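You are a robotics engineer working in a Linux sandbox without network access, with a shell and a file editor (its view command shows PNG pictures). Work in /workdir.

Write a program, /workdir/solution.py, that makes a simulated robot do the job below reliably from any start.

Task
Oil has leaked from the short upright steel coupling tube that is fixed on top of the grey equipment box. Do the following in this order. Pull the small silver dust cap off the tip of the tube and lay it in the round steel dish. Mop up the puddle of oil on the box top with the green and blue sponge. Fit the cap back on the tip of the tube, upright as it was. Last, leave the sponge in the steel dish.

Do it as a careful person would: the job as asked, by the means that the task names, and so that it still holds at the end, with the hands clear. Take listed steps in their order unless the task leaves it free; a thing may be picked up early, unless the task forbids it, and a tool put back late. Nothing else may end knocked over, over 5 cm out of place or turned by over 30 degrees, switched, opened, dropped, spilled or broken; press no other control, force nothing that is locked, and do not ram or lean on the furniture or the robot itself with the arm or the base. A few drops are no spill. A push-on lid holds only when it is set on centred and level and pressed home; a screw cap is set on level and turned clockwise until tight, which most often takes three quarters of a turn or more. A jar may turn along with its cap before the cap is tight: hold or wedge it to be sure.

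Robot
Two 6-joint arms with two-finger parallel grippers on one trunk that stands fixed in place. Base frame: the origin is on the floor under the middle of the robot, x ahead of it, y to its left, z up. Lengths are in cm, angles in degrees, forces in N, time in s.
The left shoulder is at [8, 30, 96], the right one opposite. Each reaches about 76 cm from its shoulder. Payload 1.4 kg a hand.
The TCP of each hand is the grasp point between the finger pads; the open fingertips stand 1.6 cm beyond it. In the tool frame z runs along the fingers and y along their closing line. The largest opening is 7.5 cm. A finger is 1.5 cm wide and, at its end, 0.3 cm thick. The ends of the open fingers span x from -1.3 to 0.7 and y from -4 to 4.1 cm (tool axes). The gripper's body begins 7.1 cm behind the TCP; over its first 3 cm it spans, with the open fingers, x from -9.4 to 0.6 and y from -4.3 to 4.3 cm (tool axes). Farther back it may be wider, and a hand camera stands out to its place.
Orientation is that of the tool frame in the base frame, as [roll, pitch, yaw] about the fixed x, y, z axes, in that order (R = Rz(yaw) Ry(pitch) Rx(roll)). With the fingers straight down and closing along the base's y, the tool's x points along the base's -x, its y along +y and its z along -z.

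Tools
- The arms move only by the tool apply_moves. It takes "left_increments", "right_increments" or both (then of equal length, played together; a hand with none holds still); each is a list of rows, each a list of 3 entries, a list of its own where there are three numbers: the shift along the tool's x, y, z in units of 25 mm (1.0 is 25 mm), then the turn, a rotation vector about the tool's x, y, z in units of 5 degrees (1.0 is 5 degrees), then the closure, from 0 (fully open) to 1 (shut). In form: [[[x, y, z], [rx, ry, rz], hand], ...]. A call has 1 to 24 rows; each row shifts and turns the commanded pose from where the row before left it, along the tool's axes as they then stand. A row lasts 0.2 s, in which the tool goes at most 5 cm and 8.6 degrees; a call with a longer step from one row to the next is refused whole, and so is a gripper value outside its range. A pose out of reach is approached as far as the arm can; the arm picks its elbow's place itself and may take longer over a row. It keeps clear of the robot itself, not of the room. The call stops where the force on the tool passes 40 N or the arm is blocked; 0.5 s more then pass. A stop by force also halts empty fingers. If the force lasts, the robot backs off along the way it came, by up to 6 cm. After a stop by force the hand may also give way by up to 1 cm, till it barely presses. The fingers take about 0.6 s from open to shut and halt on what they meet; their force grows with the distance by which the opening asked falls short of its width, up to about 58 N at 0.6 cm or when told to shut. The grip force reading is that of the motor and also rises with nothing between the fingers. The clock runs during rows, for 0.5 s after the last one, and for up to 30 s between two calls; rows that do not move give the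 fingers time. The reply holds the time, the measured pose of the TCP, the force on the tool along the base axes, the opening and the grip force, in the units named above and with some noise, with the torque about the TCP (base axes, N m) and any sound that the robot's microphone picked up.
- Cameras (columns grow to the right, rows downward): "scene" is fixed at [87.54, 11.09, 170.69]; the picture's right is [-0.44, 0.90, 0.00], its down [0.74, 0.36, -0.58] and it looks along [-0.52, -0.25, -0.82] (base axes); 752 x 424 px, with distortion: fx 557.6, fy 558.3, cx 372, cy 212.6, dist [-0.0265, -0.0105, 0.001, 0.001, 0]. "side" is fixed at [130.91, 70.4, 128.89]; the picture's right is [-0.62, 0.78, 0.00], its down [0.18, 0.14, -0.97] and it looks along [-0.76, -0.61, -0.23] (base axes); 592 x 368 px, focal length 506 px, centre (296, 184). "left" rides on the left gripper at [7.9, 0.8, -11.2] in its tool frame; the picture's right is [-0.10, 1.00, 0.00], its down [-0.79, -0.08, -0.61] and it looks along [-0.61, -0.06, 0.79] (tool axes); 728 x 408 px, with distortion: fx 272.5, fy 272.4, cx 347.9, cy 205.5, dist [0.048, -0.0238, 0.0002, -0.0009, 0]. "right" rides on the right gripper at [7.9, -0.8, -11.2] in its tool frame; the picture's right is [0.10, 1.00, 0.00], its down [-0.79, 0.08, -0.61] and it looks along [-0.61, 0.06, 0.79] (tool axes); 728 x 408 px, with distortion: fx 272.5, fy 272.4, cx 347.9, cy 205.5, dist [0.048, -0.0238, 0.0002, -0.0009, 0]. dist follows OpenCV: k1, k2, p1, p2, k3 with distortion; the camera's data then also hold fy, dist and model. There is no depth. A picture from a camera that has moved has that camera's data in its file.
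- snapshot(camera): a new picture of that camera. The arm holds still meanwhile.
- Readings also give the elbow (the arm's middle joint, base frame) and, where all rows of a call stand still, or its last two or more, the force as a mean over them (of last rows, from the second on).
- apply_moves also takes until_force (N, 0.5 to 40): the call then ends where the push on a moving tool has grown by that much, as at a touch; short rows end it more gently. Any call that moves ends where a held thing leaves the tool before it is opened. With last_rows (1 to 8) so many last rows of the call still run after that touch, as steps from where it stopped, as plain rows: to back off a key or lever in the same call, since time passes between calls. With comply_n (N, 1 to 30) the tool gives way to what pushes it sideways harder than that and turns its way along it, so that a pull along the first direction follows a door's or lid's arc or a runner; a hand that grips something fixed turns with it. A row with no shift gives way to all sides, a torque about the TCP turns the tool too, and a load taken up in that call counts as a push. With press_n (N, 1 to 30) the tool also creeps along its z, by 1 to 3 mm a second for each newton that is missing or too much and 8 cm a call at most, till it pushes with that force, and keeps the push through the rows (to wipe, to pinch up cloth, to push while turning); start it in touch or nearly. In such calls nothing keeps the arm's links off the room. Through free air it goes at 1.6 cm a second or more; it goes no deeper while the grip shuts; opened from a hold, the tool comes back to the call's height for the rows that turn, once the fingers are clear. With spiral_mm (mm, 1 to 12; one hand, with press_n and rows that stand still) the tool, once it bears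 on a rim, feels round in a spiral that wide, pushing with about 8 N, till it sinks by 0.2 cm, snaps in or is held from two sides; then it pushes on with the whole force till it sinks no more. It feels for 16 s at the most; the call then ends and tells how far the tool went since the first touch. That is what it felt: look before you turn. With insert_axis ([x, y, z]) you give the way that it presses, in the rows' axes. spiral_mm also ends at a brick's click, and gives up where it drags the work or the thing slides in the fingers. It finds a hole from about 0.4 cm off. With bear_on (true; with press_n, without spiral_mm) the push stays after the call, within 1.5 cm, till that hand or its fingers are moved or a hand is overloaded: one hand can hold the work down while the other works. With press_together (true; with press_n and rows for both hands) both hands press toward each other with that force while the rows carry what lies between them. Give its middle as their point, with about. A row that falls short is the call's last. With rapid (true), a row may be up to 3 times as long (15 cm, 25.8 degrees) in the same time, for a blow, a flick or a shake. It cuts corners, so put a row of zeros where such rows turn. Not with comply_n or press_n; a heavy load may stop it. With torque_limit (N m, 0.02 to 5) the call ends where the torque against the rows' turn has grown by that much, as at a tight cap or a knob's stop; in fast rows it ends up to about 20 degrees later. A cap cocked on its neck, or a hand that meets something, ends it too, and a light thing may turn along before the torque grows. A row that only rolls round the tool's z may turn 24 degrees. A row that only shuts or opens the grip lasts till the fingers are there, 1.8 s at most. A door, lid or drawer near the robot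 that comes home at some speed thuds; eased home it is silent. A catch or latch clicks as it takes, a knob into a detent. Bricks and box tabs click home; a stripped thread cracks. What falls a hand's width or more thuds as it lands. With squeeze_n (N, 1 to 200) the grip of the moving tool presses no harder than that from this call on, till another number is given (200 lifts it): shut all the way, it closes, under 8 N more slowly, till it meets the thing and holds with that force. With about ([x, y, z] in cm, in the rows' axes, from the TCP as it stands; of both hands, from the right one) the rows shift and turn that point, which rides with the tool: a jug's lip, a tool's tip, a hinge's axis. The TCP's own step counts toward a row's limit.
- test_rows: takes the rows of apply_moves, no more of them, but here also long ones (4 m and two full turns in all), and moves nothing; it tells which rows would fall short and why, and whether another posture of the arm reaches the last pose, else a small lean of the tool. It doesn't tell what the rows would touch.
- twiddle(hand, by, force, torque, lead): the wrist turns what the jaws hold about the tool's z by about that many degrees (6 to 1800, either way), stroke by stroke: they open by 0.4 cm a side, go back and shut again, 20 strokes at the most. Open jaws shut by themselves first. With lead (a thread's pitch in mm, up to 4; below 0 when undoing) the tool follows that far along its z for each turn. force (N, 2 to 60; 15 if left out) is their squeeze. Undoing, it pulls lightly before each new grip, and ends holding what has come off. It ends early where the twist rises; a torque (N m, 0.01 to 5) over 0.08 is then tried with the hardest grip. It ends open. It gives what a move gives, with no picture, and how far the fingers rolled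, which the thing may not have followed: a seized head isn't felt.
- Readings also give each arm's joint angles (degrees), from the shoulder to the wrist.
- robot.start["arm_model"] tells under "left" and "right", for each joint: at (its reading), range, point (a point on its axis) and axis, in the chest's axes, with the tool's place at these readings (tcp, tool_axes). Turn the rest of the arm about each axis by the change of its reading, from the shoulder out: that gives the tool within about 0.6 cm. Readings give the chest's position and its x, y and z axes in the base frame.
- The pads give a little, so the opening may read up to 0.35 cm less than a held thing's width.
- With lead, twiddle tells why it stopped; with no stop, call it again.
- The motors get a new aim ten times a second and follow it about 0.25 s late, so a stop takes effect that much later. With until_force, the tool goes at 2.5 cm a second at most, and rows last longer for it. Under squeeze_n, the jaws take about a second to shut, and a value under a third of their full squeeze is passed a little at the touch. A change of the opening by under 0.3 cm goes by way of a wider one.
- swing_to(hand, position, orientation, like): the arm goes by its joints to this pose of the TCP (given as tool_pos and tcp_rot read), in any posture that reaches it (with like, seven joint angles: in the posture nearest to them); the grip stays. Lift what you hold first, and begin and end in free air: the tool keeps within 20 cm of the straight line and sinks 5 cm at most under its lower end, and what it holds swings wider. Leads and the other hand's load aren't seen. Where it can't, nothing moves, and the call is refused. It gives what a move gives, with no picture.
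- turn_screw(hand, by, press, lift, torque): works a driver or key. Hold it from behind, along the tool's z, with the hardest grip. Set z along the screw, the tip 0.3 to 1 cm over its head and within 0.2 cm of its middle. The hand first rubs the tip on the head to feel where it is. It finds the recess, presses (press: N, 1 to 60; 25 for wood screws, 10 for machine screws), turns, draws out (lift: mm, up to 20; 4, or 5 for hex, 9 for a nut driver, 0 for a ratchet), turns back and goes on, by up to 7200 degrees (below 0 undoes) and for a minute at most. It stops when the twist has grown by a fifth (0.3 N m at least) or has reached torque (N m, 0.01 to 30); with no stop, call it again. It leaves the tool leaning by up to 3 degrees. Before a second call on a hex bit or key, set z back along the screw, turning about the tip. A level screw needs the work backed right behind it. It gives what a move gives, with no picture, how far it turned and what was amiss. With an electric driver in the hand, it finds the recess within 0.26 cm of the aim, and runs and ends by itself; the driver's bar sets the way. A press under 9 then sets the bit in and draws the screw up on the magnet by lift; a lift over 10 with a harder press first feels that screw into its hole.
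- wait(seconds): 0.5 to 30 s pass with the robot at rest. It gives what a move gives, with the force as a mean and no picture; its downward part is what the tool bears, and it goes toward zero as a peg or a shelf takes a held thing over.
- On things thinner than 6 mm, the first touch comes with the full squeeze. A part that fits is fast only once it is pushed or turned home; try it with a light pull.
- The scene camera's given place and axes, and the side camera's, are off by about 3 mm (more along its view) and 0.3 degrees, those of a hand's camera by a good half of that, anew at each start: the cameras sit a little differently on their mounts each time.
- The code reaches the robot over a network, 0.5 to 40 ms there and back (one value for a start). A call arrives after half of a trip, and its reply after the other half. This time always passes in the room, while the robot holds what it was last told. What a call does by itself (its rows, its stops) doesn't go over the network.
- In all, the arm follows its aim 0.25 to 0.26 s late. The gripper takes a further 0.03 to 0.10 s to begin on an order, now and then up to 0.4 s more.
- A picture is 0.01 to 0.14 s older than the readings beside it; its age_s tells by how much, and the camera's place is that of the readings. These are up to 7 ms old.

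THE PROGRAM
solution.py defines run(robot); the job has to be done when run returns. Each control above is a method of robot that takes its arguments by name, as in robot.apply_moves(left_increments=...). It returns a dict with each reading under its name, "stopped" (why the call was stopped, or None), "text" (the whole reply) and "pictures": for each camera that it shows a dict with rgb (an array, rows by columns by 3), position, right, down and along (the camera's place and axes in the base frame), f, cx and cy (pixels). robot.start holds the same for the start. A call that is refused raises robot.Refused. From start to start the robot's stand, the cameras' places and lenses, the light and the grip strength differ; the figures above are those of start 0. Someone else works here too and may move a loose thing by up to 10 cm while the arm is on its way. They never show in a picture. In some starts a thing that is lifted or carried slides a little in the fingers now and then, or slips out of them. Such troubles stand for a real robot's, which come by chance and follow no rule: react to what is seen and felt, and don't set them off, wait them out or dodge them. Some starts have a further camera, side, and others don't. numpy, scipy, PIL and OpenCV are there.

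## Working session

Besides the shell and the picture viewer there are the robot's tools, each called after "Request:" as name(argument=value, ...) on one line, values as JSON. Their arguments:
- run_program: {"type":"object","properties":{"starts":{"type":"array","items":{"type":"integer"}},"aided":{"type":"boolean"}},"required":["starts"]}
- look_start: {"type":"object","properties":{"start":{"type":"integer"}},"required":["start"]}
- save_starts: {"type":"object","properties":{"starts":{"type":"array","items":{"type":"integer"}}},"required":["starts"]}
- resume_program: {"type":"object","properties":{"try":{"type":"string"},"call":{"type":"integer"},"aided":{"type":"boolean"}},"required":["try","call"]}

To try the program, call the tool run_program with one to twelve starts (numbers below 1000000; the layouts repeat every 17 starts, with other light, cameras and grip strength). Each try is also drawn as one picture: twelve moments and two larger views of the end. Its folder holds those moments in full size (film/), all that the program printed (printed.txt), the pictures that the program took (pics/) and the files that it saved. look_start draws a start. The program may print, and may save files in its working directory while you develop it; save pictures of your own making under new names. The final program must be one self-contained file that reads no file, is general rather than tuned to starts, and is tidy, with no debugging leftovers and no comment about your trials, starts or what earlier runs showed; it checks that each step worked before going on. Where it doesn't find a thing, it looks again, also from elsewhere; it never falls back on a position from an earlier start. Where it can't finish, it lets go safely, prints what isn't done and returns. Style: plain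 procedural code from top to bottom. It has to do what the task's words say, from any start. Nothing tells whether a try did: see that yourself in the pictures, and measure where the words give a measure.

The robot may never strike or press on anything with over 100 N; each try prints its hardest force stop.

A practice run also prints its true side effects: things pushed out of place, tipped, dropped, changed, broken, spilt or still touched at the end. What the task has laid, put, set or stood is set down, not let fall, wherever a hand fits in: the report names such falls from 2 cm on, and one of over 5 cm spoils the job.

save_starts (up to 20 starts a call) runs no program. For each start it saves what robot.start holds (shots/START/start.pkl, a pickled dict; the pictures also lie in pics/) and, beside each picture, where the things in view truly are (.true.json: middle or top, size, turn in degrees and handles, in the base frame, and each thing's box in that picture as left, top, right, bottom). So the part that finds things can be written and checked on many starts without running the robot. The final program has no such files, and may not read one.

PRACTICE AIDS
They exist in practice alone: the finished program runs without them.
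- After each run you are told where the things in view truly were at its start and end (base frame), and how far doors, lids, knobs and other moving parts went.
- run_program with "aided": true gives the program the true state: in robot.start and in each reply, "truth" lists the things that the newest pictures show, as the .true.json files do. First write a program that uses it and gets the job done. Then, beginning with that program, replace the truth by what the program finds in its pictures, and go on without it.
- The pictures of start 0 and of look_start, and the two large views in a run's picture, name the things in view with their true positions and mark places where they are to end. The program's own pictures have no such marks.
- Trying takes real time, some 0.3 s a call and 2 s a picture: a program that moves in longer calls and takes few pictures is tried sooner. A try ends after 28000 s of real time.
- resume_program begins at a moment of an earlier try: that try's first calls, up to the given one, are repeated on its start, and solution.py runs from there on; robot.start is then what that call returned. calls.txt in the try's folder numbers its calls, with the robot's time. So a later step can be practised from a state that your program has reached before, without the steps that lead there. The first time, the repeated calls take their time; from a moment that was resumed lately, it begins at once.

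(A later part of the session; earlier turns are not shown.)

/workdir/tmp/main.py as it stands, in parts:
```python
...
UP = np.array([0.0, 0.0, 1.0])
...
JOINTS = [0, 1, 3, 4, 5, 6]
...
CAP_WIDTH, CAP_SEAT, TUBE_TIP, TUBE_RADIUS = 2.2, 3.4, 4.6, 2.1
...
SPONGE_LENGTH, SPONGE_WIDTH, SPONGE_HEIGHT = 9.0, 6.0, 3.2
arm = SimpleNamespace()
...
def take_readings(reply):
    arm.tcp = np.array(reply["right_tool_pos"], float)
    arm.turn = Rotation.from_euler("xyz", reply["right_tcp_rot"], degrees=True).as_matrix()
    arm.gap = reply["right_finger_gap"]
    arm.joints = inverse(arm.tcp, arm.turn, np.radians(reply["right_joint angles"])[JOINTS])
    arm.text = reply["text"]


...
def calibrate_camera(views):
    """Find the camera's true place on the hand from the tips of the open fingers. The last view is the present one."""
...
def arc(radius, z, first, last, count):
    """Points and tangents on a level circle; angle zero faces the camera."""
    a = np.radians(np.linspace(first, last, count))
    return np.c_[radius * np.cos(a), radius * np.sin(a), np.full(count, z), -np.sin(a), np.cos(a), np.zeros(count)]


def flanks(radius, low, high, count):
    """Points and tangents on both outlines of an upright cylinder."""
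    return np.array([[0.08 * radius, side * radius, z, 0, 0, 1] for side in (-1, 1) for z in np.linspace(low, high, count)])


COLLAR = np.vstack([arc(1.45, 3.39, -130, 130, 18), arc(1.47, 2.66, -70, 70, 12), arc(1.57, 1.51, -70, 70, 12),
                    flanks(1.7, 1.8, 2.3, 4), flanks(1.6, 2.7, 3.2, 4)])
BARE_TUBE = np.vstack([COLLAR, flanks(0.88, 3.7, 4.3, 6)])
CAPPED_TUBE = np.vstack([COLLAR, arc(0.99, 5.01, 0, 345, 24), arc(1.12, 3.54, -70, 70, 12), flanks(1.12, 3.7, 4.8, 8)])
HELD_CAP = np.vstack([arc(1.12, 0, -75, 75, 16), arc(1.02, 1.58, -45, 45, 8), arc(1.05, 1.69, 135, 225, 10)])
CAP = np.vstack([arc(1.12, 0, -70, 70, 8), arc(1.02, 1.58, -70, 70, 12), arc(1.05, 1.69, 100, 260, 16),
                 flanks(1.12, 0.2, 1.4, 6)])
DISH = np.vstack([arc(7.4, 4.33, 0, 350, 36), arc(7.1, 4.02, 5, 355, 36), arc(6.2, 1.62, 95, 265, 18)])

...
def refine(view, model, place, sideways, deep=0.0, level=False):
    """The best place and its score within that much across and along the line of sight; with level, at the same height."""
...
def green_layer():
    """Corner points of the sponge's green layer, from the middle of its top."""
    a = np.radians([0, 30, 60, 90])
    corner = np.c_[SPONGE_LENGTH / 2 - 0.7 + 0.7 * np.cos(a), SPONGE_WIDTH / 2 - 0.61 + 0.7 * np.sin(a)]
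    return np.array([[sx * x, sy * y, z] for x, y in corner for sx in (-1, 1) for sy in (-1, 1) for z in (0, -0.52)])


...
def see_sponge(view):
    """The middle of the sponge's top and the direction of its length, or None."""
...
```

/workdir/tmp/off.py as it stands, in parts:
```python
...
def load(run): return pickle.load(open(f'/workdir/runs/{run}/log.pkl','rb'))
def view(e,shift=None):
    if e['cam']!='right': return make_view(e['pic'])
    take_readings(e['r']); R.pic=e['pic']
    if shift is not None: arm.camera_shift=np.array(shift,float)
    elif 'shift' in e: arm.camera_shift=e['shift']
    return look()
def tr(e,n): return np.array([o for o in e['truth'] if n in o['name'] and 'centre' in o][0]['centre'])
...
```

View /workdir/tmp/m.png

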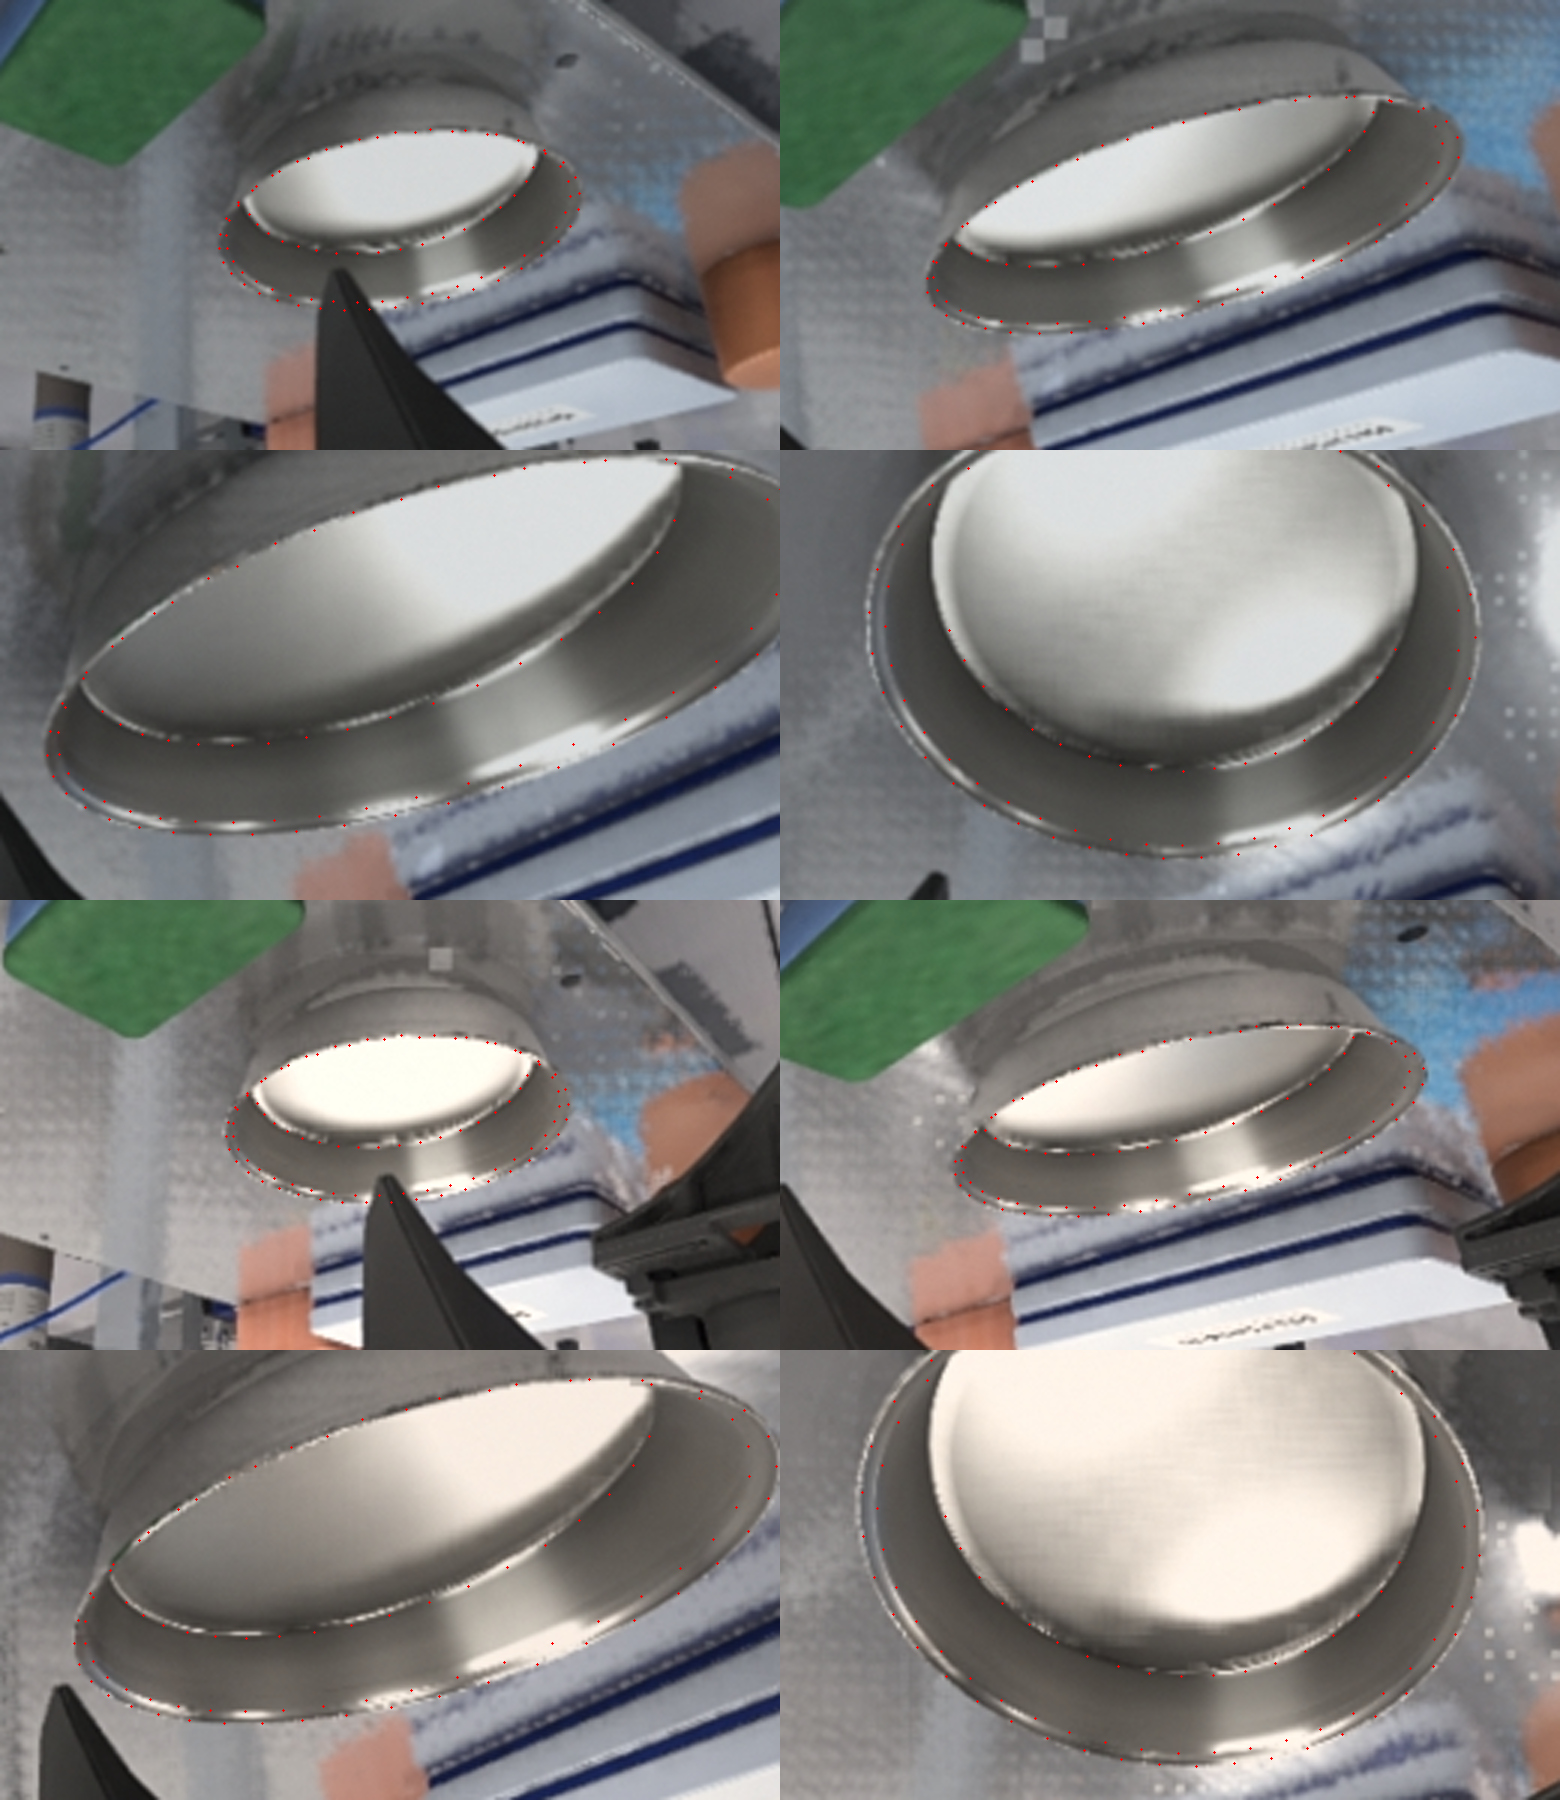

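```bash
cd /workdir/tmp; cat > t2.py <<'E'
from off import *
def tri(C,P):
    d=P-C; d/=norm(d,axis=1,keepdims=True); A=np.eye(3)-np.einsum('ni,nj->nij',d,d)
    x=np.linalg.solve(A.sum(0),np.einsum('nij,nj->i',A,C)); return x,((x-C)*d).sum(1)/norm(P-C,axis=1)
out={}
NEW=np.vstack([COLLAR,CAP+[0,0,3.4,0,0,0]])
for s in (1,5,6,10,13,16):
    L=load(f'006_start{s}'); arm.camera_shift=np.zeros(3)
    V=[view(L[i]) for i in (0,2)]; calibrate_camera(V)
    d=tr(L[9],'dish')-2.1*UP; t=tr(L[4],'cap')-4.3*UP; sp=tr(L[0],'sponge')+1.6*UP
    W={i:view(L[i]) for i in (0,2,3,4,5,6,7,8,9,10)}
    for name,ids,f,T,h in(('dish',(0,2,7,8,9,10),lambda v:refine(v,DISH,d,1.6,1.5)[0],d,4),('tube',(0,4,5,6),lambda v:refine(v,CAPPED_TUBE,t,1.2,1.5)[0],t,3.3),('new',(0,4,5,6),lambda v:refine(v,NEW,t,1.2,1.5)[0],t,3.3),('collar',(0,4,5,6),lambda v:refine(v,COLLAR,t,1.2,1.5)[0],t,2.6),('sponge',(0,2,3,7,8),lambda v:see_sponge(v)[0],sp,0)):
        P=np.array([f(W[i]) for i in ids])+h*UP; C=np.array([W[i].position for i in ids])
        x,k=tri(C,P); out.setdefault(name,[]).append(np.r_[x-h*UP-T,100*(k-1)])
for k,v in out.items(): print(k,'mean',np.mean(v,0),'\n     sd',np.std(v,0))
E
python t2.py
```

```text
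dish mean [ 0.72  0.43 -0.44  1.57  1.09  2.61  2.68  2.53  3.55] 
     sd [0.39 0.51 0.19 1.51 1.25 1.44 1.55 2.   2.7 ]
tube mean [ 0.18  0.02  0.02  1.44  1.34  0.81 -0.15] 
     sd [0.77 0.24 0.52 2.88 4.69 5.99 6.24]
new mean [ 0.16  0.02  0.02  0.4   0.09 -0.3  -1.08] 
     sd [0.75 0.24 0.5  3.09 4.67 5.6  6.17]
collar mean [ 0.16  0.02  0.03  0.86  1.34  0.5  -0.53] 
     sd [0.72 0.24 0.51 3.29 4.72 5.51 5.95]
sponge mean [ 0.37 -0.07 -0.08  3.38  3.4   3.85  4.59  4.2 ] 
     sd [0.27 0.35 0.13 1.31 1.16 1.4  1.86 2.16]
```

```bash
cd /workdir/tmp; python - <<'E'
s=open('main.py').read()
s=s.replace('''CAPPED_TUBE = np.vstack([COLLAR, arc(0.99, 5.01, 0, 345, 24), arc(1.12, 3.54, -70, 70, 12), flanks(1.12, 3.7, 4.8, 8)])
''','')
s=s.replace('''DISH = np.vstack([arc(7.4, 4.33, 0, 350, 36), arc(7.1, 4.02, 5, 355, 36), arc(6.2, 1.62, 95, 265, 18)])''','''CAPPED_TUBE = np.vstack([COLLAR, CAP + [0, 0, CAP_SEAT, 0, 0, 0]])
DISH = np.vstack([arc(7.3, 4.15, 0, 350, 36), arc(7.0, 3.85, 5, 355, 36), arc(6.11, 1.48, 95, 265, 18)])''')
s=s.replace("np.c_[SPONGE_LENGTH / 2 - 0.7 + 0.7 * np.cos(a), SPONGE_WIDTH / 2 - 0.61 + 0.7 * np.sin(a)]","np.c_[3.87 + 0.7 * np.cos(a), 2.44 + 0.7 * np.sin(a)]")
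open('main.py','w').write(s)
E
cat main.py dev.py > ../solution.py
```

```text
(no output)
```

Request:
run_program(starts=[0], aided=true)

```text
start 0: the program ran to its end; ended at 164 s after 103 calls; force stops 0; side effects: none; picture: runs/007_start0/film.png
truly, at the start (base frame, cm): coupling dust cap middle [60.0, -26.5, 90.9], turned 0.0 degrees; parts dish top [48.4, 5.0, 88.0], turned 0.0 degrees; sponge middle [47.4, -10.0, 88.2]; round locating nest middle [43.0, 31.0, 90.7], turned 0.0 degrees; pendant power switch middle [36.1, 10.0, 79.5], turned to 90.0 degrees (shut 0.0, open 90.0); pendant stop button middle [36.1, -8.0, 80.3], slid to 0.0 (shut 0.0, open 0.5); antenna middle [60.3, -31.7, 70.0], turned to 0.0 degrees (shut 0.0, open 180.0); sealed kit pack middle [59.3, 30.5, 87.9], turned 0.0 degrees; sealed kit pack middle [59.5, 30.5, 90.6], turned 1.0 degrees; steel parts dish middle [48.4, 5.0, 88.7], turned 0.0 degrees; cordless control pendant middle [35.8, 1.0, 67.5], turned -90.0 degrees; blue reset button middle [73.8, -30.6, 68.7], slid to -0.0 (shut 0.0, open 0.3)
truly, at the end (base frame, cm): coupling dust cap middle [48.3, 4.9, 88.8], turned 36.0 degrees; parts dish top [48.4, 5.0, 88.0], turned 0.0 degrees; sponge middle [48.0, -9.6, 88.2]; steel parts dish middle [48.4, 5.0, 88.7], turned 0.0 degrees; pendant stop button middle [36.1, -8.0, 80.3], slid to 0.0 (shut 0.0, open 0.5); round locating nest middle [43.0, 31.0, 90.7], turned 0.0 degrees; pendant power switch middle [36.1, 10.0, 79.5], turned to 90.0 degrees (shut 0.0, open 90.0); cordless control pendant middle [35.8, 1.0, 67.5], turned -90.0 degrees; sealed kit pack middle [59.5, 30.5, 90.6], turned 1.0 degrees; sealed kit pack middle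 [59.3, 30.5, 87.9], turned 0.0 degrees
truly, parts that move: pendant power switch turns from 0 (shut) to 90 (open) degrees: 90 at the start, 90 to 90 on the way, 90 at the end; pendant stop button slides from 0 (shut) to 5 (open) mm: 0 at the start, 0 to 0 on the way, 0 at the end; antenna turns from 0 (shut) to 180 (open) degrees: 0 at the start, 0 to 0 on the way, 0 at the end; blue reset button slides from 0 (shut) to 3 (open) mm: -0 at the start, -0 to -0 on the way, -0 at the end; emergency stop button slides from 0 (shut) to 6 (open) mm: 0 at the start, 0 to 0 on the way, 0 at the end; equipment box isolator turns from 0 (shut) to 90 (open) degrees: 90 at the start, 90 to 90 on the way, 90 at the end
Not done: Failed('the sponge was not gripped')
calls 103 t 163.7 cpu 5 sounds [(23, 'pop')] stops []
```

```bash
cd /workdir; cut -c1-190 runs/007_start0/trace.txt | head -150
```

```text
      #1 t2.0 [39.88, -30.07, 88.58] [179.7, 0.6, -179.9] gap 7.52/0.1  cap[60.0, -26.5, 90.9]/0 sponge[47.4, -10.0, 88.2]/None
      #2 t4.1 [39.88, -30.07, 88.58] [179.7, 0.6, -179.9] gap 7.52/0.1  cap[60.0, -26.5, 90.9]/0 sponge[47.4, -10.0, 88.2]/None
== survey
      #3 t7.0 [39.83, -30.08, 98.5] [179.8, 0.3, -179.9] gap 7.52/0.1  cap[60.0, -26.5, 90.9]/0 sponge[47.4, -10.0, 88.2]/None
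    move [ 39.88 -30.05  98.58] {'free': False} err [-0.05 -0.03 -0.08] fr [0.2  0.7  0.55 0.35 0.35 0.3 ] b [0. 0. 0. 0. 0. 0.]
    shot 0 scene survey
    see_sponge [] -> ([ 47.56 -10.09  90.03], 0.02)
      #5 t11.0 [38.34, -14.55, 103.67] [-179.8, 29.7, -154.3] gap 7.52/0.1  cap[60.0, -26.5, 90.9]/0 sponge[47.4, -10.0, 88.2]/None
    move [ 38.54 -14.41 103.83]  err [-0.2  -0.14 -0.16] fr [0.2  0.7  0.55 0.35 0.35 0.3 ] b [-0.02  0.32 -0.6  -0.02 -0.16  0.  ]
    shot 1 right survey
    see_sponge [] -> ([47.37 -9.52 90.55], 0.01)
      #7 t13.6 [43.1, -23.44, 103.83] [-176.6, 31.8, -168.2] gap 7.52/0.1  cap[60.0, -26.5, 90.9]/0 sponge[47.4, -10.0, 88.2]/None
    move [ 42.86 -23.43 103.83]  err [ 0.24 -0.01 -0.  ] fr [0.14 0.43 0.24 0.35 0.35 0.3 ] b [ 0.07 -0.09 -0.13 -0.3  -0.04  0.  ]
    shot 2 right survey
    search ['CAPPED_TUBE'] -> ([ 60.2  -25.51  87.34], 0.42)
    search ['DISH'] -> ([48.23  5.31 87.28], 0.48)
    search ['CAPPED_TUBE'] -> ([ 60.2  -26.21  87.27], 0.52)
    search ['DISH'] -> ([48.3   4.8  87.24], 0.59)
    see_oil [] -> <(2791, 3)>
    camera_shift [ 0.12 -0.12 -0.03]
== pull_cap_off
      #9 t19.5 [56.3, -26.47, 99.53] [-176.5, 32.4, -174.1] gap 7.52/0.1  cap[60.0, -26.5, 90.9]/0 sponge[47.4, -10.0, 88.2]/None
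    move [ 56.21 -26.49  99.27]  err [0.09 0.02 0.26] fr [0.14 0.43 0.24 0.35 0.35 0.3 ] b [ 0.08  0.18 -0.14 -0.3  -0.04  0.  ]
    shot 3 right pull_cap_off
    search ['CAPPED_TUBE'] -> ([ 60.14 -26.46  87.25], 0.54)
      #11 t21.4 [56.3, -26.52, 99.5] [-176.3, 32.3, -174.2] gap 4.48/0.0  cap[60.0, -26.5, 90.9]/0 sponge[47.4, -10.0, 88.2]/None
      #12 t24.5 [59.54, -26.46, 95.32] [-176.2, 32.3, -174.1] gap 4.48/0.0  cap[60.0, -26.5, 90.9]/0 sponge[47.4, -10.0, 88.2]/None
    move [ 59.54 -26.5   95.2 ]  err [-0.    0.04  0.12] fr [0.14 0.43 0.24 0.35 0.35 0.3 ] b [ 0.07  0.71 -0.93  0.39 -0.04  0.1 ]
    shot 4 right pull_cap_off
    refine ['CAPPED_TUBE'] -> ([ 60.12 -26.45  87.26], 0.54)
      #14 t26.6 [59.7, -26.34, 92.77] [-176.5, 32.1, -174.5] gap 4.48/0.1  cap[60.0, -26.5, 90.9]/0 sponge[47.4, -10.0, 88.2]/None
    move [ 59.52 -26.49  92.71]  err [0.18 0.15 0.06] fr [0.14 0.43 0.62 0.35 0.35 0.21] b [ 0.07  0.21 -0.35 -0.03 -0.04 -0.03]
      #15 t27.7 [59.61, -26.41, 92.64] [-176.4, 32.0, -174.5] gap 4.48/0.1  cap[60.0, -26.5, 90.9]/0 sponge[47.4, -10.0, 88.2]/None
    move [ 59.52 -26.49  92.71]  err [ 0.09  0.08 -0.07] fr [0.14 0.57 0.62 0.35 0.35 0.21] b [ 0.07  0.01  0.08 -0.17 -0.04 -0.03]
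    shot 5 right pull_cap_off
    refine ['CAPPED_TUBE'] -> ([ 60.22 -26.4   87.22], 0.45)
      #17 t28.9 [59.65, -26.37, 92.62] [-176.5, 32.1, -174.2] gap 4.48/0.0  cap[60.0, -26.5, 90.9]/0 sponge[47.4, -10.0, 88.2]/None
    move [ 59.62 -26.44  92.67]  err [ 0.03  0.07 -0.05] fr [0.14 0.57 0.62 0.35 0.29 0.15] b [ 0.07  0.01  0.13 -0.12  0.05  0.08]
      #18 t30.0 [59.55, -26.33, 92.31] [-176.5, 31.9, -174.2] gap 4.48/0.1  cap[60.0, -26.5, 90.9]/0 sponge[47.4, -10.0, 88.2]/None
      #19 t32.0 [59.55, -26.37, 92.3] [-176.3, 31.7, -174.1] gap 2.17/35.2  cap[60.0, -26.5, 90.9]/0 sponge[47.4, -10.0, 88.2]/None
    grasp [] -> True
    shot 6 right pull_cap_off
    refine ['COLLAR'] -> ([ 60.19 -26.31  87.2 ], 0.53)
      #21 t33.3 [59.57, -26.39, 92.48] [-176.2, 31.8, -174.2] gap 2.17/34.4  cap[60.0, -26.5, 90.9]/0 sponge[47.4, -10.0, 88.2]/None
    move [ 59.55 -26.37  92.8 ] {'push': -3, 'free': False} err [ 0.02 -0.02 -0.32] fr [0.14 0.57 0.62 0.35 0.29 0.15] b [ 0.07  0.01  0.13 -0.12  0.05  0.08]
      #22 t34.9 [59.57, -26.36, 92.53] [-176.0, 32.2, -174.2] gap 2.17/35.0  cap[60.0, -26.5, 90.9]/0 sponge[47.4, -10.0, 88.2]/None
    move [ 59.55 -26.37  92.8 ] {'push': -6, 'free': False} err [ 0.02  0.01 -0.27] fr [0.14 0.57 0.62 0.35 0.29 0.15] b [ 0.07  0.01  0.13 -0.12  0.05  0.08]
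      #23 t36.6 [61.75, -26.29, 97.24] [-176.0, 40.1, -174.3] gap 2.17/35.2 ['heard: pop'] cap[62.3, -26.4, 95.7]/8 sponge[47.4, -10.0, 88.2]/None
    move [ 59.55 -26.37  92.8 ] {'push': -9, 'free': False} err [2.2  0.08 4.44] fr [0.14 0.57 0.62 0.35 0.29 0.15] b [ 0.07  0.01  0.13 -0.12  0.05  0.08]
      #24 t38.7 [59.55, -26.3, 95.5] [-176.5, 32.1, -174.5] gap 2.17/34.5  cap[60.0, -26.4, 94.1]/0 sponge[47.4, -10.0, 88.2]/None
    move [ 59.55 -26.37  95.45]  err [0.   0.07 0.05] fr [0.14 0.55 0.53 0.27 0.29 0.15] b [ 0.07 -0.03  0.27 -0.24  0.12  0.08]
    shot 7 right pull_cap_off
== lay_cap_in_dish
== find_dish
      #26 t44.1 [45.21, 2.02, 95.38] [-176.0, 32.2, -139.2] gap 2.17/34.8  cap[45.6, 1.6, 93.8]/0 sponge[47.4, -10.0, 88.2]/None
      #27 t45.0 [45.26, 2.18, 95.35] [-176.2, 32.0, -139.1] gap 2.17/34.6  cap[45.6, 1.8, 93.8]/0 sponge[47.4, -10.0, 88.2]/None
    move [45.21  2.26 95.45]  err [ 0.05 -0.08 -0.1 ] fr [0.14 0.55 0.53 0.27 0.12 0.09] b [ 0.07 -0.03  0.27 -0.24 -0.13 -0.21]
    shot 8 right find_dish<lay_cap_in_dish
    search ['DISH'] -> ([48.39  5.68 87.4 ], 0.48)
      #29 t47.7 [47.9, 5.18, 95.44] [-176.6, 32.2, -138.2] gap 2.17/34.6  cap[48.3, 4.7, 93.8]/0 sponge[47.4, -10.0, 88.2]/None
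    move [47.89  5.25 95.45]  err [ 0.01 -0.07 -0.01] fr [0.14 0.55 0.53 0.27 0.22 0.09] b [ 0.05  0.05  0.13 -0.22 -0.26 -0.11]
    shot 9 right lay_cap_in_dish
      #31 t50.3 [47.8, 5.18, 90.89] [-176.6, 31.6, -138.0] gap 2.17/34.4  cap[48.2, 4.7, 89.3]/0 sponge[47.4, -10.0, 88.2]/None
    move [47.89  5.25 91.3 ]  err [-0.09 -0.07 -0.41] fr [0.14 0.55 0.59 0.41 0.22 0.09] b [ 0.05  0.05  0.22 -0.43 -0.26 -0.11]
      #32 t51.6 [47.84, 5.2, 90.72] [-176.7, 31.9, -138.1] gap 2.17/34.4  cap[48.2, 4.7, 89.0]/0 sponge[47.4, -10.0, 88.2]/None
    move [47.89  5.25 91.3 ]  err [-0.05 -0.05 -0.58] fr [0.14 0.66 0.59 0.41 0.22 0.13] b [ 0.05 -0.13 -0.44  0.14 -0.26 -0.05]
      #33 t53.1 [47.97, 5.28, 91.62] [-176.7, 32.4, -138.1] gap 2.17/34.8  cap[48.4, 4.9, 89.9]/0 sponge[47.4, -10.0, 88.2]/None
    move [47.89  5.25 91.3 ]  err [0.08 0.03 0.32] fr [0.14 0.66 0.26 0.16 0.22 0.13] b [ 0.05 -0.19  0.04 -0.23 -0.26 -0.05]
      #34 t54.4 [47.91, 5.27, 91.24] [-176.7, 32.3, -138.0] gap 2.17/34.7  cap[48.3, 4.8, 89.6]/0 sponge[47.4, -10.0, 88.2]/None
    move [47.89  5.25 91.3 ]  err [ 0.02  0.02 -0.06] fr [0.14 0.66 0.25 0.12 0.22 0.13] b [ 0.05 -0.19  0.02 -0.16 -0.26 -0.05]
      #35 t56.3 [47.93, 5.27, 90.42] [-176.7, 32.3, -138.1] gap 2.17/35.1  cap[48.3, 4.8, 88.9]/0 sponge[47.4, -10.0, 88.2]/None
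    move [47.89  5.25 90.1 ] {'free': False} err [0.04 0.02 0.32] fr [0.14 0.66 0.25 0.12 0.22 0.13] b [ 0.05 -0.19  0.02 -0.16 -0.26 -0.05]
      #36 t57.5 [47.94, 5.31, 90.51] [-176.7, 32.5, -138.0] gap 2.17/35.0  cap[48.3, 4.9, 88.9]/0 sponge[47.4, -10.0, 88.2]/None
      #37 t58.8 [47.92, 5.32, 90.58] [-176.7, 32.5, -138.0] gap 4.5/0.0  cap[48.3, 4.9, 88.8]/0 sponge[47.4, -10.0, 88.2]/None
      #38 t61.7 [48.03, 5.39, 95.58] [-176.8, 32.9, -137.9] gap 4.5/0.0  cap[48.3, 4.9, 88.8]/0 sponge[47.4, -10.0, 88.2]/None
    move [47.92  5.32 95.45] {'free': False} err [0.11 0.07 0.13] fr [0.14 0.66 0.25 0.12 0.22 0.13] b [ 0.05 -0.19  0.02 -0.16 -0.26 -0.05]
    shot 10 right lay_cap_in_dish
    refine ['CAP'] -> ([48.31  5.47 88.82], 0.46)
== mop
== find_oil
      #40 t66.5 [48.15, -16.65, 98.31] [-176.8, 32.4, -160.5] gap 4.5/0.1  cap[48.3, 4.9, 88.8]/0 sponge[47.4, -10.0, 88.2]/None
    move [ 48.21 -16.77  98.2 ]  err [-0.06  0.12  0.11] fr [0.18 0.66 0.25 0.12 0.22 0.13] b [-0.01  0.02 -0.06 -0.16 -0.26 -0.05]
    shot 11 right find_oil<mop
      #42 t68.2 [49.24, -21.58, 98.23] [-176.5, 32.1, -167.1] gap 4.5/0.0  cap[48.3, 4.9, 88.8]/0 sponge[47.4, -10.0, 88.2]/None
    move [ 49.16 -21.68  98.2 ]  err [0.08 0.1  0.03] fr [0.18 0.66 0.25 0.13 0.25 0.13] b [-0.09  0.02 -0.06 -0.14 -0.22 -0.01]
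    shot 12 right find_oil<mop
      #44 t70.0 [50.17, -26.62, 98.08] [-176.5, 31.7, -173.7] gap 4.5/0.1  cap[48.3, 4.9, 88.8]/0 sponge[47.4, -10.0, 88.2]/None
    move [ 50.1  -26.59  98.2 ]  err [ 0.07 -0.03 -0.12] fr [0.18 0.51 0.17 0.13 0.25 0.13] b [-0.   -0.21  0.17 -0.34 -0.22 -0.01]
    shot 13 right find_oil<mop
    see_oil [] -> <(3791, 3)>
== pick_sponge_up
      #46 t71.4 [50.17, -26.63, 98.1] [-176.5, 31.7, -173.8] gap 7.5/0.0  cap[48.3, 4.9, 88.8]/0 sponge[47.4, -10.0, 88.2]/None
      #47 t74.9 [42.21, -12.09, 99.28] [-176.3, 32.3, -151.9] gap 7.5/0.1  cap[48.3, 4.9, 88.8]/0 sponge[47.4, -10.0, 88.2]/None
    move [ 41.99 -12.18  99.2 ]  err [0.22 0.09 0.08] fr [0.17 0.6  0.28 0.13 0.25 0.13] b [-0.01 -0.34  0.35 -0.34 -0.37 -0.1 ]
    shot 14 right find_sponge<pick_sponge_up<mop
    see_sponge [] -> ([47.34 -9.62 90.54], 0.01)
      #49 t78.1 [46.95, -9.52, 94.5] [-176.9, 32.1, -177.4] gap 7.5/0.1  cap[48.3, 4.9, 88.8]/0 sponge[47.4, -10.0, 88.2]/None
    move [46.94 -9.63 94.54]  err [ 0.01  0.11 -0.04] fr [0.17 0.62 0.36 0.13 0.25 0.13] b [-0.03 -0.31  0.23 -0.34 -0.05  0.14]
    shot 15 right pick_sponge_up<mop
    see_sponge [] -> ([47.29 -9.5  90.54], 0.02)
      #51 t79.5 [46.89, -9.52, 92.85] [-178.0, 32.8, -178.3] gap 7.5/0.0  cap[48.3, 4.9, 88.8]/0 sponge[47.4, -10.0, 88.2]/None
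    move [46.89 -9.51 92.84]  err [ 0.   -0.01  0.01] fr [0.17 0.6  0.35 0.14 0.17 0.13] b [-0.03 -0.28  0.23 -0.35  0.06 -0.02]
    shot 16 right pick_sponge_up<mop
    see_sponge [] -> ([47.33 -9.6  90.53], 0.02)
      #53 t80.6 [46.89, -9.69, 92.75] [-178.0, 32.9, -178.3] gap 7.5/0.1  cap[48.3, 4.9, 88.8]/0 sponge[47.4, -10.0, 88.2]/None
    move [46.93 -9.61 92.83]  err [-0.04 -0.08 -0.08] fr [0.16 0.6  0.35 0.14 0.17 0.19] b [-0.01 -0.18 -0.09 -0.17  0.06 -0.11]
      #54 t81.8 [46.94, -9.54, 92.85] [-178.0, 33.0, -178.1] gap 7.5/0.1  cap[48.3, 4.9, 88.8]/0 sponge[47.4, -10.0, 88.2]/None
    move [46.93 -9.61 92.83]  err [0.01 0.07 0.02] fr [0.12 0.59 0.33 0.16 0.17 0.19] b [-0.06 -0.2  -0.07 -0.14  0.06 -0.18]
      #55 t84.9 [46.98, -9.62, 90.28] [-178.1, 33.2, -178.2] gap 7.5/0.1  cap[48.3, 4.9, 88.8]/0 sponge[47.4, -10.0, 88.2]/None
    move [46.93 -9.61 89.93] {'free': False} err [ 0.05 -0.01  0.35] fr [0.12 0.59 0.33 0.16 0.17 0.19] b [-0.06 -0.2  -0.07 -0.14  0.06 -0.18]
      #56 t86.0 [47.08, -9.61, 90.36] [-178.2, 33.4, -178.3] gap 7.5/0.0  cap[48.3, 4.9, 88.8]/0 sponge[47.4, -10.0, 88.2]/None
      #57 t91.3 [47.2, -9.54, 90.69] [-178.4, 33.7, -178.5] gap 2.9/9.3  cap[48.3, 4.9, 88.8]/0 sponge[47.5, -9.9, 88.4]/None
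    grasp [] -> False
      #58 t92.8 [47.2, -9.56, 90.69] [-178.4, 33.7, -178.5] gap 7.5/0.1  cap[48.3, 4.9, 88.8]/0 sponge[47.5, -9.9, 88.2]/None
      #59 t94.5 [47.29, -9.55, 95.43] [-178.5, 33.9, -178.5] gap 7.5/0.1  cap[48.3, 4.9, 88.8]/0 sponge[47.5, -9.9, 88.2]/None
    move [47.2  -9.56 95.45] {'free': False} err [ 0.09  0.01 -0.02] fr [0.12 0.59 0.33 0.16 0.17 0.19] b [-0.06 -0.2  -0.07 -0.14  0.06 -0.18]
      #60 t95.7 [47.29, -9.55, 95.45] [-178.5, 33.9, -178.5] gap 7.5/0.0  cap[48.3, 4.9, 88.8]/0 sponge[47.5, -9.9, 88.2]/None
      #61 t98.8 [42.2, -12.14, 99.36] [-177.5, 33.5, -152.3] gap 7.5/0.3  cap[48.3, 4.9, 88.8]/0 sponge[47.5, -9.9, 88.2]/None
    move [ 41.99 -12.18  99.2 ]  err [0.21 0.04 0.16] fr [0.16 0.56 0.34 0.16 0.17 0.19] b [-0.12 -0.15 -0.06  0.39 -0.33  0.01]
    shot 17 right find_sponge<pick_sponge_up<mop
    see_sponge [] -> ([47.52 -9.69 90.57], 0.02)
      #63 t101.8 [47.1, -9.73, 94.56] [-176.9, 31.7, -177.0] gap 7.5/0.0  cap[48.3, 4.9, 88.8]/0 sponge[47.5, -9.9, 88.2]/None
    move [47.12 -9.7  94.57]  err [-0.02 -0.03 -0.01] fr [0.22 0.52 0.26 0.16 0.37 0.31] b [-0.02 -0.2   0.06  0.11 -0.03  0.19]
    shot 18 right pick_sponge_up<mop
    see_sponge [] -> ([47.42 -9.42 90.54], 0.03)
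      #65 t103.2 [46.92, -9.35, 92.89] [-177.7, 32.5, -177.5] gap 7.5/0.1  cap[48.3, 4.9, 88.8]/0 sponge[47.5, -9.9, 88.2]/None
    move [47.02 -9.44 92.84]  err [-0.1   0.09  0.05] fr [0.22 0.59 0.45 0.43 0.37 0.31] b [-0.17 -0.29  0.34 -0.3  -0.03 -0.15]
    shot 19 right pick_sponge_up<mop
    see_sponge [] -> ([47.4  -9.34 90.52], 0.03)
      #67 t104.3 [46.97, -9.54, 92.66] [-177.4, 32.7, -176.9] gap 7.5/0.1  cap[48.3, 4.9, 88.8]/0 sponge[47.5, -9.9, 88.2]/None
    move [47.   -9.35 92.82]  err [-0.03 -0.19 -0.16] fr [0.22 0.59 0.45 0.43 0.37 0.18] b [-0.17 -0.31  0.08 -0.25 -0.03  0.05]
      #68 t105.5 [46.98, -9.39, 92.91] [-177.7, 32.8, -177.4] gap 7.5/0.1  cap[48.3, 4.9, 88.8]/0 sponge[47.5, -9.9, 88.2]/None
    move [47.   -9.35 92.82]  err [-0.02 -0.04  0.09] fr [0.22 0.59 0.34 0.25 0.37 0.1 ] b [-0.13 -0.31  0.25 -0.52 -0.05 -0.06]
      #69 t108.8 [47.14, -9.37, 90.05] [-178.0, 33.2, -177.7] gap 7.5/0.1  cap[48.3, 4.9, 88.8]/0 sponge[47.5, -9.9, 88.2]/None
    move [47.   -9.35 89.92] {'free': False} err [ 0.14 -0.02  0.13] fr [0.22 0.59 0.34 0.25 0.37 0.1 ] b [-0.13 -0.31  0.25 -0.52 -0.05 -0.06]
      #70 t109.9 [47.27, -9.37, 90.1] [-178.2, 33.5, -177.8] gap 7.5/0.0  cap[48.3, 4.9, 88.8]/0 sponge[47.5, -9.9, 88.2]/None
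      #71 t115.2 [47.48, -9.27, 90.42] [-178.6, 34.0, -178.0] gap 2.96/9.8  cap[48.3, 4.9, 88.8]/0 sponge[47.7, -9.7, 88.4]/None
    grasp [] -> False
      #72 t116.7 [47.48, -9.29, 90.42] [-178.6, 34.0, -178.0] gap 7.48/0.1  cap[48.3, 4.9, 88.8]/0 sponge[47.7, -9.6, 88.2]/None
      #73 t118.5 [47.53, -9.28, 95.19] [-178.6, 34.2, -178.0] gap 7.48/0.1  cap[48.3, 4.9, 88.8]/0 sponge[47.7, -9.6, 88.2]/None
    move [47.48 -9.29 95.45] {'free': False} err [ 0.05  0.01 -0.26] fr [0.22 0.59 0.34 0.25 0.37 0.1 ] b [-0.13 -0.31  0.25 -0.52 -0.05 -0.06]
      #74 t119.6 [47.53, -9.28, 95.2] [-178.6, 34.2, -178.0] gap 7.48/0.0  cap[48.3, 4.9, 88.8]/0 sponge[47.7, -9.6, 88.2]/None
      #75 t122.5 [42.27, -12.16, 99.3] [-177.7, 33.4, -152.7] gap 7.48/0.0  cap[48.3, 4.9, 88.8]/0 sponge[47.7, -9.6, 88.2]/None
    move [ 41.99 -12.18  99.2 ]  err [0.28 0.02 0.1 ] fr [0.16 0.59 0.44 0.25 0.38 0.13] b [-0.04 -0.49  0.4  -0.15 -0.07 -0.1 ]
    shot 20 right find_sponge<pick_sponge_up<mop
    see_sponge [] -> ([47.75 -9.48 90.54], 0.03)
      #77 t125.5 [47.27, -9.57, 94.73] [-176.7, 32.3, -176.5] gap 7.48/0.0  cap[48.3, 4.9, 88.8]/0 sponge[47.7, -9.6, 88.2]/None
    move [47.35 -9.49 94.54]  err [-0.08 -0.08  0.19] fr [0.18 0.8  0.6  0.25 0.41 0.25] b [-0.02 -0.18  0.16  0.02 -0.04  0.08]
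      #78 t126.6 [47.47, -9.63, 94.57] [-176.3, 32.2, -176.7] gap 7.48/0.0  cap[48.3, 4.9, 88.8]/0 sponge[47.7, -9.6, 88.2]/None
    move [47.35 -9.49 94.54]  err [ 0.12 -0.14  0.03] fr [0.18 0.8  0.6  0.25 0.41 0.25] b [-0.02 -0.31  0.39 -0.09 -0.37  0.2 ]
```

```bash
cd /workdir/tmp; cat > t3.py <<'E'
from off import *
C=pickle.load(open(f'/workdir/runs/{sys.argv[1]}/calls.pkl','rb'))
prev=None
for c in C[int(sys.argv[2]):int(sys.argv[3])]:
    take_readings(c['r']); q=np.degrees(arm.joints); cm=np.degrees(c['command'])
    if prev is not None: print(c['n'],'dcmd',(cm-pc)[:4],'dq',(q-prev)[:4],'lead',cm-q,'mine-read',(q-np.array(c['r']['right_joint angles'])[JOINTS])[1:4])
    prev,pc=q,cm
E
python t3.py 007_start0 2 45; ls ../runs/007_start0 ../runs/007_start0/film
```

```text
5 dcmd [ 25.99 -23.7   19.22 -26.02] dq [ 25.81 -22.67  18.59 -25.32] lead [ 0.18 -0.38 -0.05 -0.37  0.19 -0.23] mine-read [-0.02  0.02  0.  ]
7 dcmd [-14.39   2.84  -2.14  -2.69] dq [-14.13   2.11  -1.82  -2.41] lead [-0.08  0.35 -0.37 -0.65  0.31  0.34] mine-read [-0.01  0.01 -0.  ]
9 dcmd [ -6.38  29.1  -28.32  -0.18] dq [ -6.4   28.84 -28.32  -1.14] lead [-0.06  0.61 -0.37  0.31  0.42  0.37] mine-read [ 0.03 -0.21  0.15]
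11 dcmd [0. 0. 0. 0.] dq [ 0.02  0.1  -0.12  0.12] lead [-0.08  0.5  -0.25  0.19  0.15  0.27] mine-read [ 0.03 -0.23  0.18]
12 dcmd [-0.24  8.8  -4.68 -4.56] dq [-0.25  8.16 -3.77 -4.41] lead [-0.07  1.14 -1.16  0.04  0.09 -0.2 ] mine-read [-0.11  0.1  -0.03]
14 dcmd [ 0.09 -0.    6.31 -5.56] dq [ 0.07  0.49  4.88 -5.14] lead [-0.05  0.65  0.27 -0.38 -0.01  0.19] mine-read [ 0.08 -0.23  0.13]
15 dcmd [-0.14 -1.36  0.96 -0.42] dq [-0.04 -0.16  0.53 -0.27] lead [-0.15 -0.56  0.7  -0.52 -0.09 -0.42] mine-read [ 0.03 -0.   -0.05]
17 dcmd [ 0.02 -0.1   0.14 -0.15] dq [-0.02 -0.01  0.09 -0.2 ] lead [-0.12 -0.65  0.75 -0.47 -0.24 -0.07] mine-read [ 0.02 -0.11  0.05]
18 dcmd [ 0.18  0.66 -0.62  0.35] dq [ 0.06 -0.03  0.68 -0.45] lead [ 0.01  0.04 -0.55  0.33  0.02  0.03] mine-read [-0.01  0.07 -0.1 ]
19 dcmd [0. 0. 0. 0.] dq [ 0.01  0.21 -0.39  0.38] lead [-0.   -0.17 -0.16 -0.05 -0.14  0.1 ] mine-read [-0.   -0.02  0.08]
21 dcmd [ 0.08 -1.97 -1.26 -1.01] dq [ 0.02 -0.06 -0.26  0.23] lead [ 0.06 -2.08 -1.16 -1.29  0.43  0.35] mine-read [ 0.03 -0.18  0.11]
22 dcmd [-0.   -1.11  0.5  -1.9 ] dq [ 0.1  -0.44  0.77 -0.73] lead [-0.04 -2.75 -1.43 -2.46  0.04  0.22] mine-read [-0.   -0.01  0.08]
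23 dcmd [-0.14 -0.54 -1.98 -1.2 ] dq [-0.16 -2.22 -3.67 -2.01] lead [-0.02 -1.08  0.27 -1.65  0.02  0.17] mine-read [-0.02  0.12 -0.03]
24 dcmd [ 0.14  4.21 -4.34 10.9 ] dq [ 0.1   2.62 -3.82  9.21] lead [ 0.03  0.52 -0.26  0.03 -0.17 -0.04] mine-read [-0.    0.   -0.02]
26 dcmd [35.75 -8.29 13.71 -5.45] dq [35.53 -8.75 14.62 -5.96] lead [ 0.24  0.97 -1.16  0.53 -0.24 -0.18] mine-read [-0.05  0.02  0.03]
27 dcmd [0. 0. 0. 0.] dq [ 0.03  0.56 -0.89  0.53] lead [ 0.21  0.41 -0.27  0.   -0.   -0.12] mine-read [-0.09  0.12 -0.05]
29 dcmd [  0.41  11.65 -19.32   7.55] dq [  0.42  11.46 -19.19   7.51] lead [ 0.19  0.6  -0.4   0.05 -0.48 -0.2 ] mine-read [-0.13  0.14 -0.04]
31 dcmd [ -0.11  -0.63  11.6  -10.55] dq [ 0.06 -0.15 10.4  -9.66] lead [ 0.03  0.12  0.8  -0.84 -0.26  0.05] mine-read [ 0.03 -0.16  0.2 ]
32 dcmd [ 0.   -1.09  0.15 -0.35] dq [-0.04 -0.18  0.81 -0.92] lead [ 0.07 -0.79  0.15 -0.27 -0.19  0.08] mine-read [ 0.04 -0.05  0.08]
33 dcmd [-0.   -0.3  -1.83  1.39] dq [-0.03 -0.23 -1.46  1.19] lead [ 0.1  -0.85 -0.22 -0.07  0.05  0.2 ] mine-read [-0.09  0.09 -0.03]
34 dcmd [ 0.14 -0.06  1.33 -0.94] dq [ 0.03 -0.01  0.84 -0.74] lead [ 0.21 -0.91  0.27 -0.28  0.09  0.27] mine-read [0.   0.03 0.04]
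35 dcmd [-0.14  1.54  2.33 -2.46] dq [-0.    0.18  1.56 -1.73] lead [ 0.07  0.45  1.05 -1.01  0.04  0.19] mine-read [ 0.08 -0.12  0.11]
36 dcmd [-0.03 -0.64 -1.03  0.85] dq [ 0.02 -0.15  0.12 -0.18] lead [ 0.03 -0.04 -0.1   0.02 -0.22  0.02] mine-read [-0.07  0.    0.03]
37 dcmd [0. 0. 0. 0.] dq [ 0.02 -0.04 -0.09  0.13] lead [ 0.01 -0.01 -0.   -0.12 -0.23 -0.  ] mine-read [-0.1   0.11 -0.04]
38 dcmd [  0.04   0.98 -12.17  11.51] dq [ -0.07   0.43 -11.98  11.15] lead [ 0.12  0.55 -0.2   0.25 -0.07  0.09] mine-read [ 0.12 -0.37  0.31]
40 dcmd [-22.58 -28.69  36.18  -8.04] dq [-22.28 -27.49  35.79  -7.79] lead [-0.19 -0.65  0.19 -0.   -0.23  0.02] mine-read [ 0.03 -0.18  0.22]
42 dcmd [-6.49  1.11 -0.1   0.19] dq [-6.41 -0.09  0.2   0.19] lead [-0.27  0.55 -0.11 -0.01  0.03  0.12] mine-read [ 0.04 -0.08  0.11]
44 dcmd [-6.57  0.67 -0.89  0.29] dq [-6.65  0.92 -1.01  0.49] lead [-0.18  0.3   0.01 -0.21  0.15  0.09] mine-read [ 0.06 -0.09  0.  ]
46 dcmd [0. 0. 0. 0.] dq [-0.    0.   -0.05  0.05] lead [-0.18  0.3   0.06 -0.26  0.1   0.01] mine-read [ 0.06 -0.14  0.15]
47 dcmd [ 22.53 -10.47   9.59  -0.04] dq [22.19 -9.24  9.02 -0.37] lead [ 0.16 -0.93  0.63  0.07 -0.12  0.03] mine-read [ 0.03 -0.02 -0.02]
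49 dcmd [  2.74  17.18 -11.36  -0.58] dq [  2.76  15.94 -10.61  -0.67] lead [ 0.14  0.31 -0.12  0.16  0.2   0.27] mine-read [-0.04  0.07  0.02]
51 dcmd [-0.2  -1.65  5.39 -5.81] dq [-0.12 -0.46  4.69 -5.17] lead [ 0.06 -0.88  0.58 -0.49 -0.11  0.11] mine-read [ 0.01  0.06 -0.05]
53 dcmd [-0.4  -0.14  0.29 -0.33] dq [-0.19 -0.23  0.61 -0.52] lead [-0.16 -0.78  0.26 -0.3  -0.21 -0.3 ] mine-read [-0.03  0.07 -0.07]
54 dcmd [ 0.36  1.3  -1.03  0.46] dq [ 0.14  0.12 -0.37  0.14] lead [ 0.05  0.39 -0.4   0.02 -0.23 -0.37] mine-read [-0.   -0.   -0.03]
55 dcmd [-0.22  1.43  5.36 -6.37] dq [-0.11  1.08  4.5  -5.81] lead [-0.05  0.74  0.47 -0.53 -0.04 -0.18] mine-read [-0.02  0.09 -0.05]
56 dcmd [-0.01 -0.94 -0.53  0.4 ] dq [-0.04 -0.01 -0.1  -0.11] lead [-0.02 -0.19  0.03 -0.02  0.04 -0.17] mine-read [-0.03 -0.    0.04]
57 dcmd [0. 0. 0. 0.] dq [ 0.01 -0.14 -0.46  0.28] lead [-0.03 -0.05  0.49 -0.31 -0.   -0.26] mine-read [ 0.03 -0.16  0.22]
58 dcmd [0. 0. 0. 0.] dq [-0.02 -0.02  0.03 -0.02] lead [-0.01 -0.02  0.45 -0.29  0.01 -0.24] mine-read [ 0.   -0.13  0.11]
59 dcmd [-0.06 -2.58 -9.22 10.5 ] dq [-0.05 -1.83 -8.24  9.82] lead [-0.02 -0.78 -0.53  0.39  0.09 -0.07] mine-read [-0.02  0.03  0.03]
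60 dcmd [0. 0. 0. 0.] dq [ 0.   -0.   -0.04  0.04] lead [-0.02 -0.78 -0.49  0.34  0.09 -0.07] mine-read [-0.03 -0.01  0.07]
61 dcmd [ -3.22 -15.48  12.26   0.62] dq [ -2.96 -15.55  11.49   0.42] lead [-0.28 -0.7   0.28  0.55 -0.5  -0.18] mine-read [ 0.02 -0.02  0.09]
63 dcmd [  3.35  18.32 -13.2    1.14] dq [  2.87  17.29 -12.71   1.42] lead [ 0.2   0.33 -0.2   0.27  0.34  0.5 ] mine-read [ 0.01 -0.13  0.11]
../runs/007_start0:
calls.pkl
calls.txt
film
film.png
log.pkl
pics
printed.txt
solution.py
trace.txt

../runs/007_start0/film:
00_0s.png
01_7s.png
02_25s.png
03_37s.png
04_56s.png
05_68s.png
06_86s.png
07_99s.png
08_117s.png
09_134s.png
10_161s.png
11_164s.png
```

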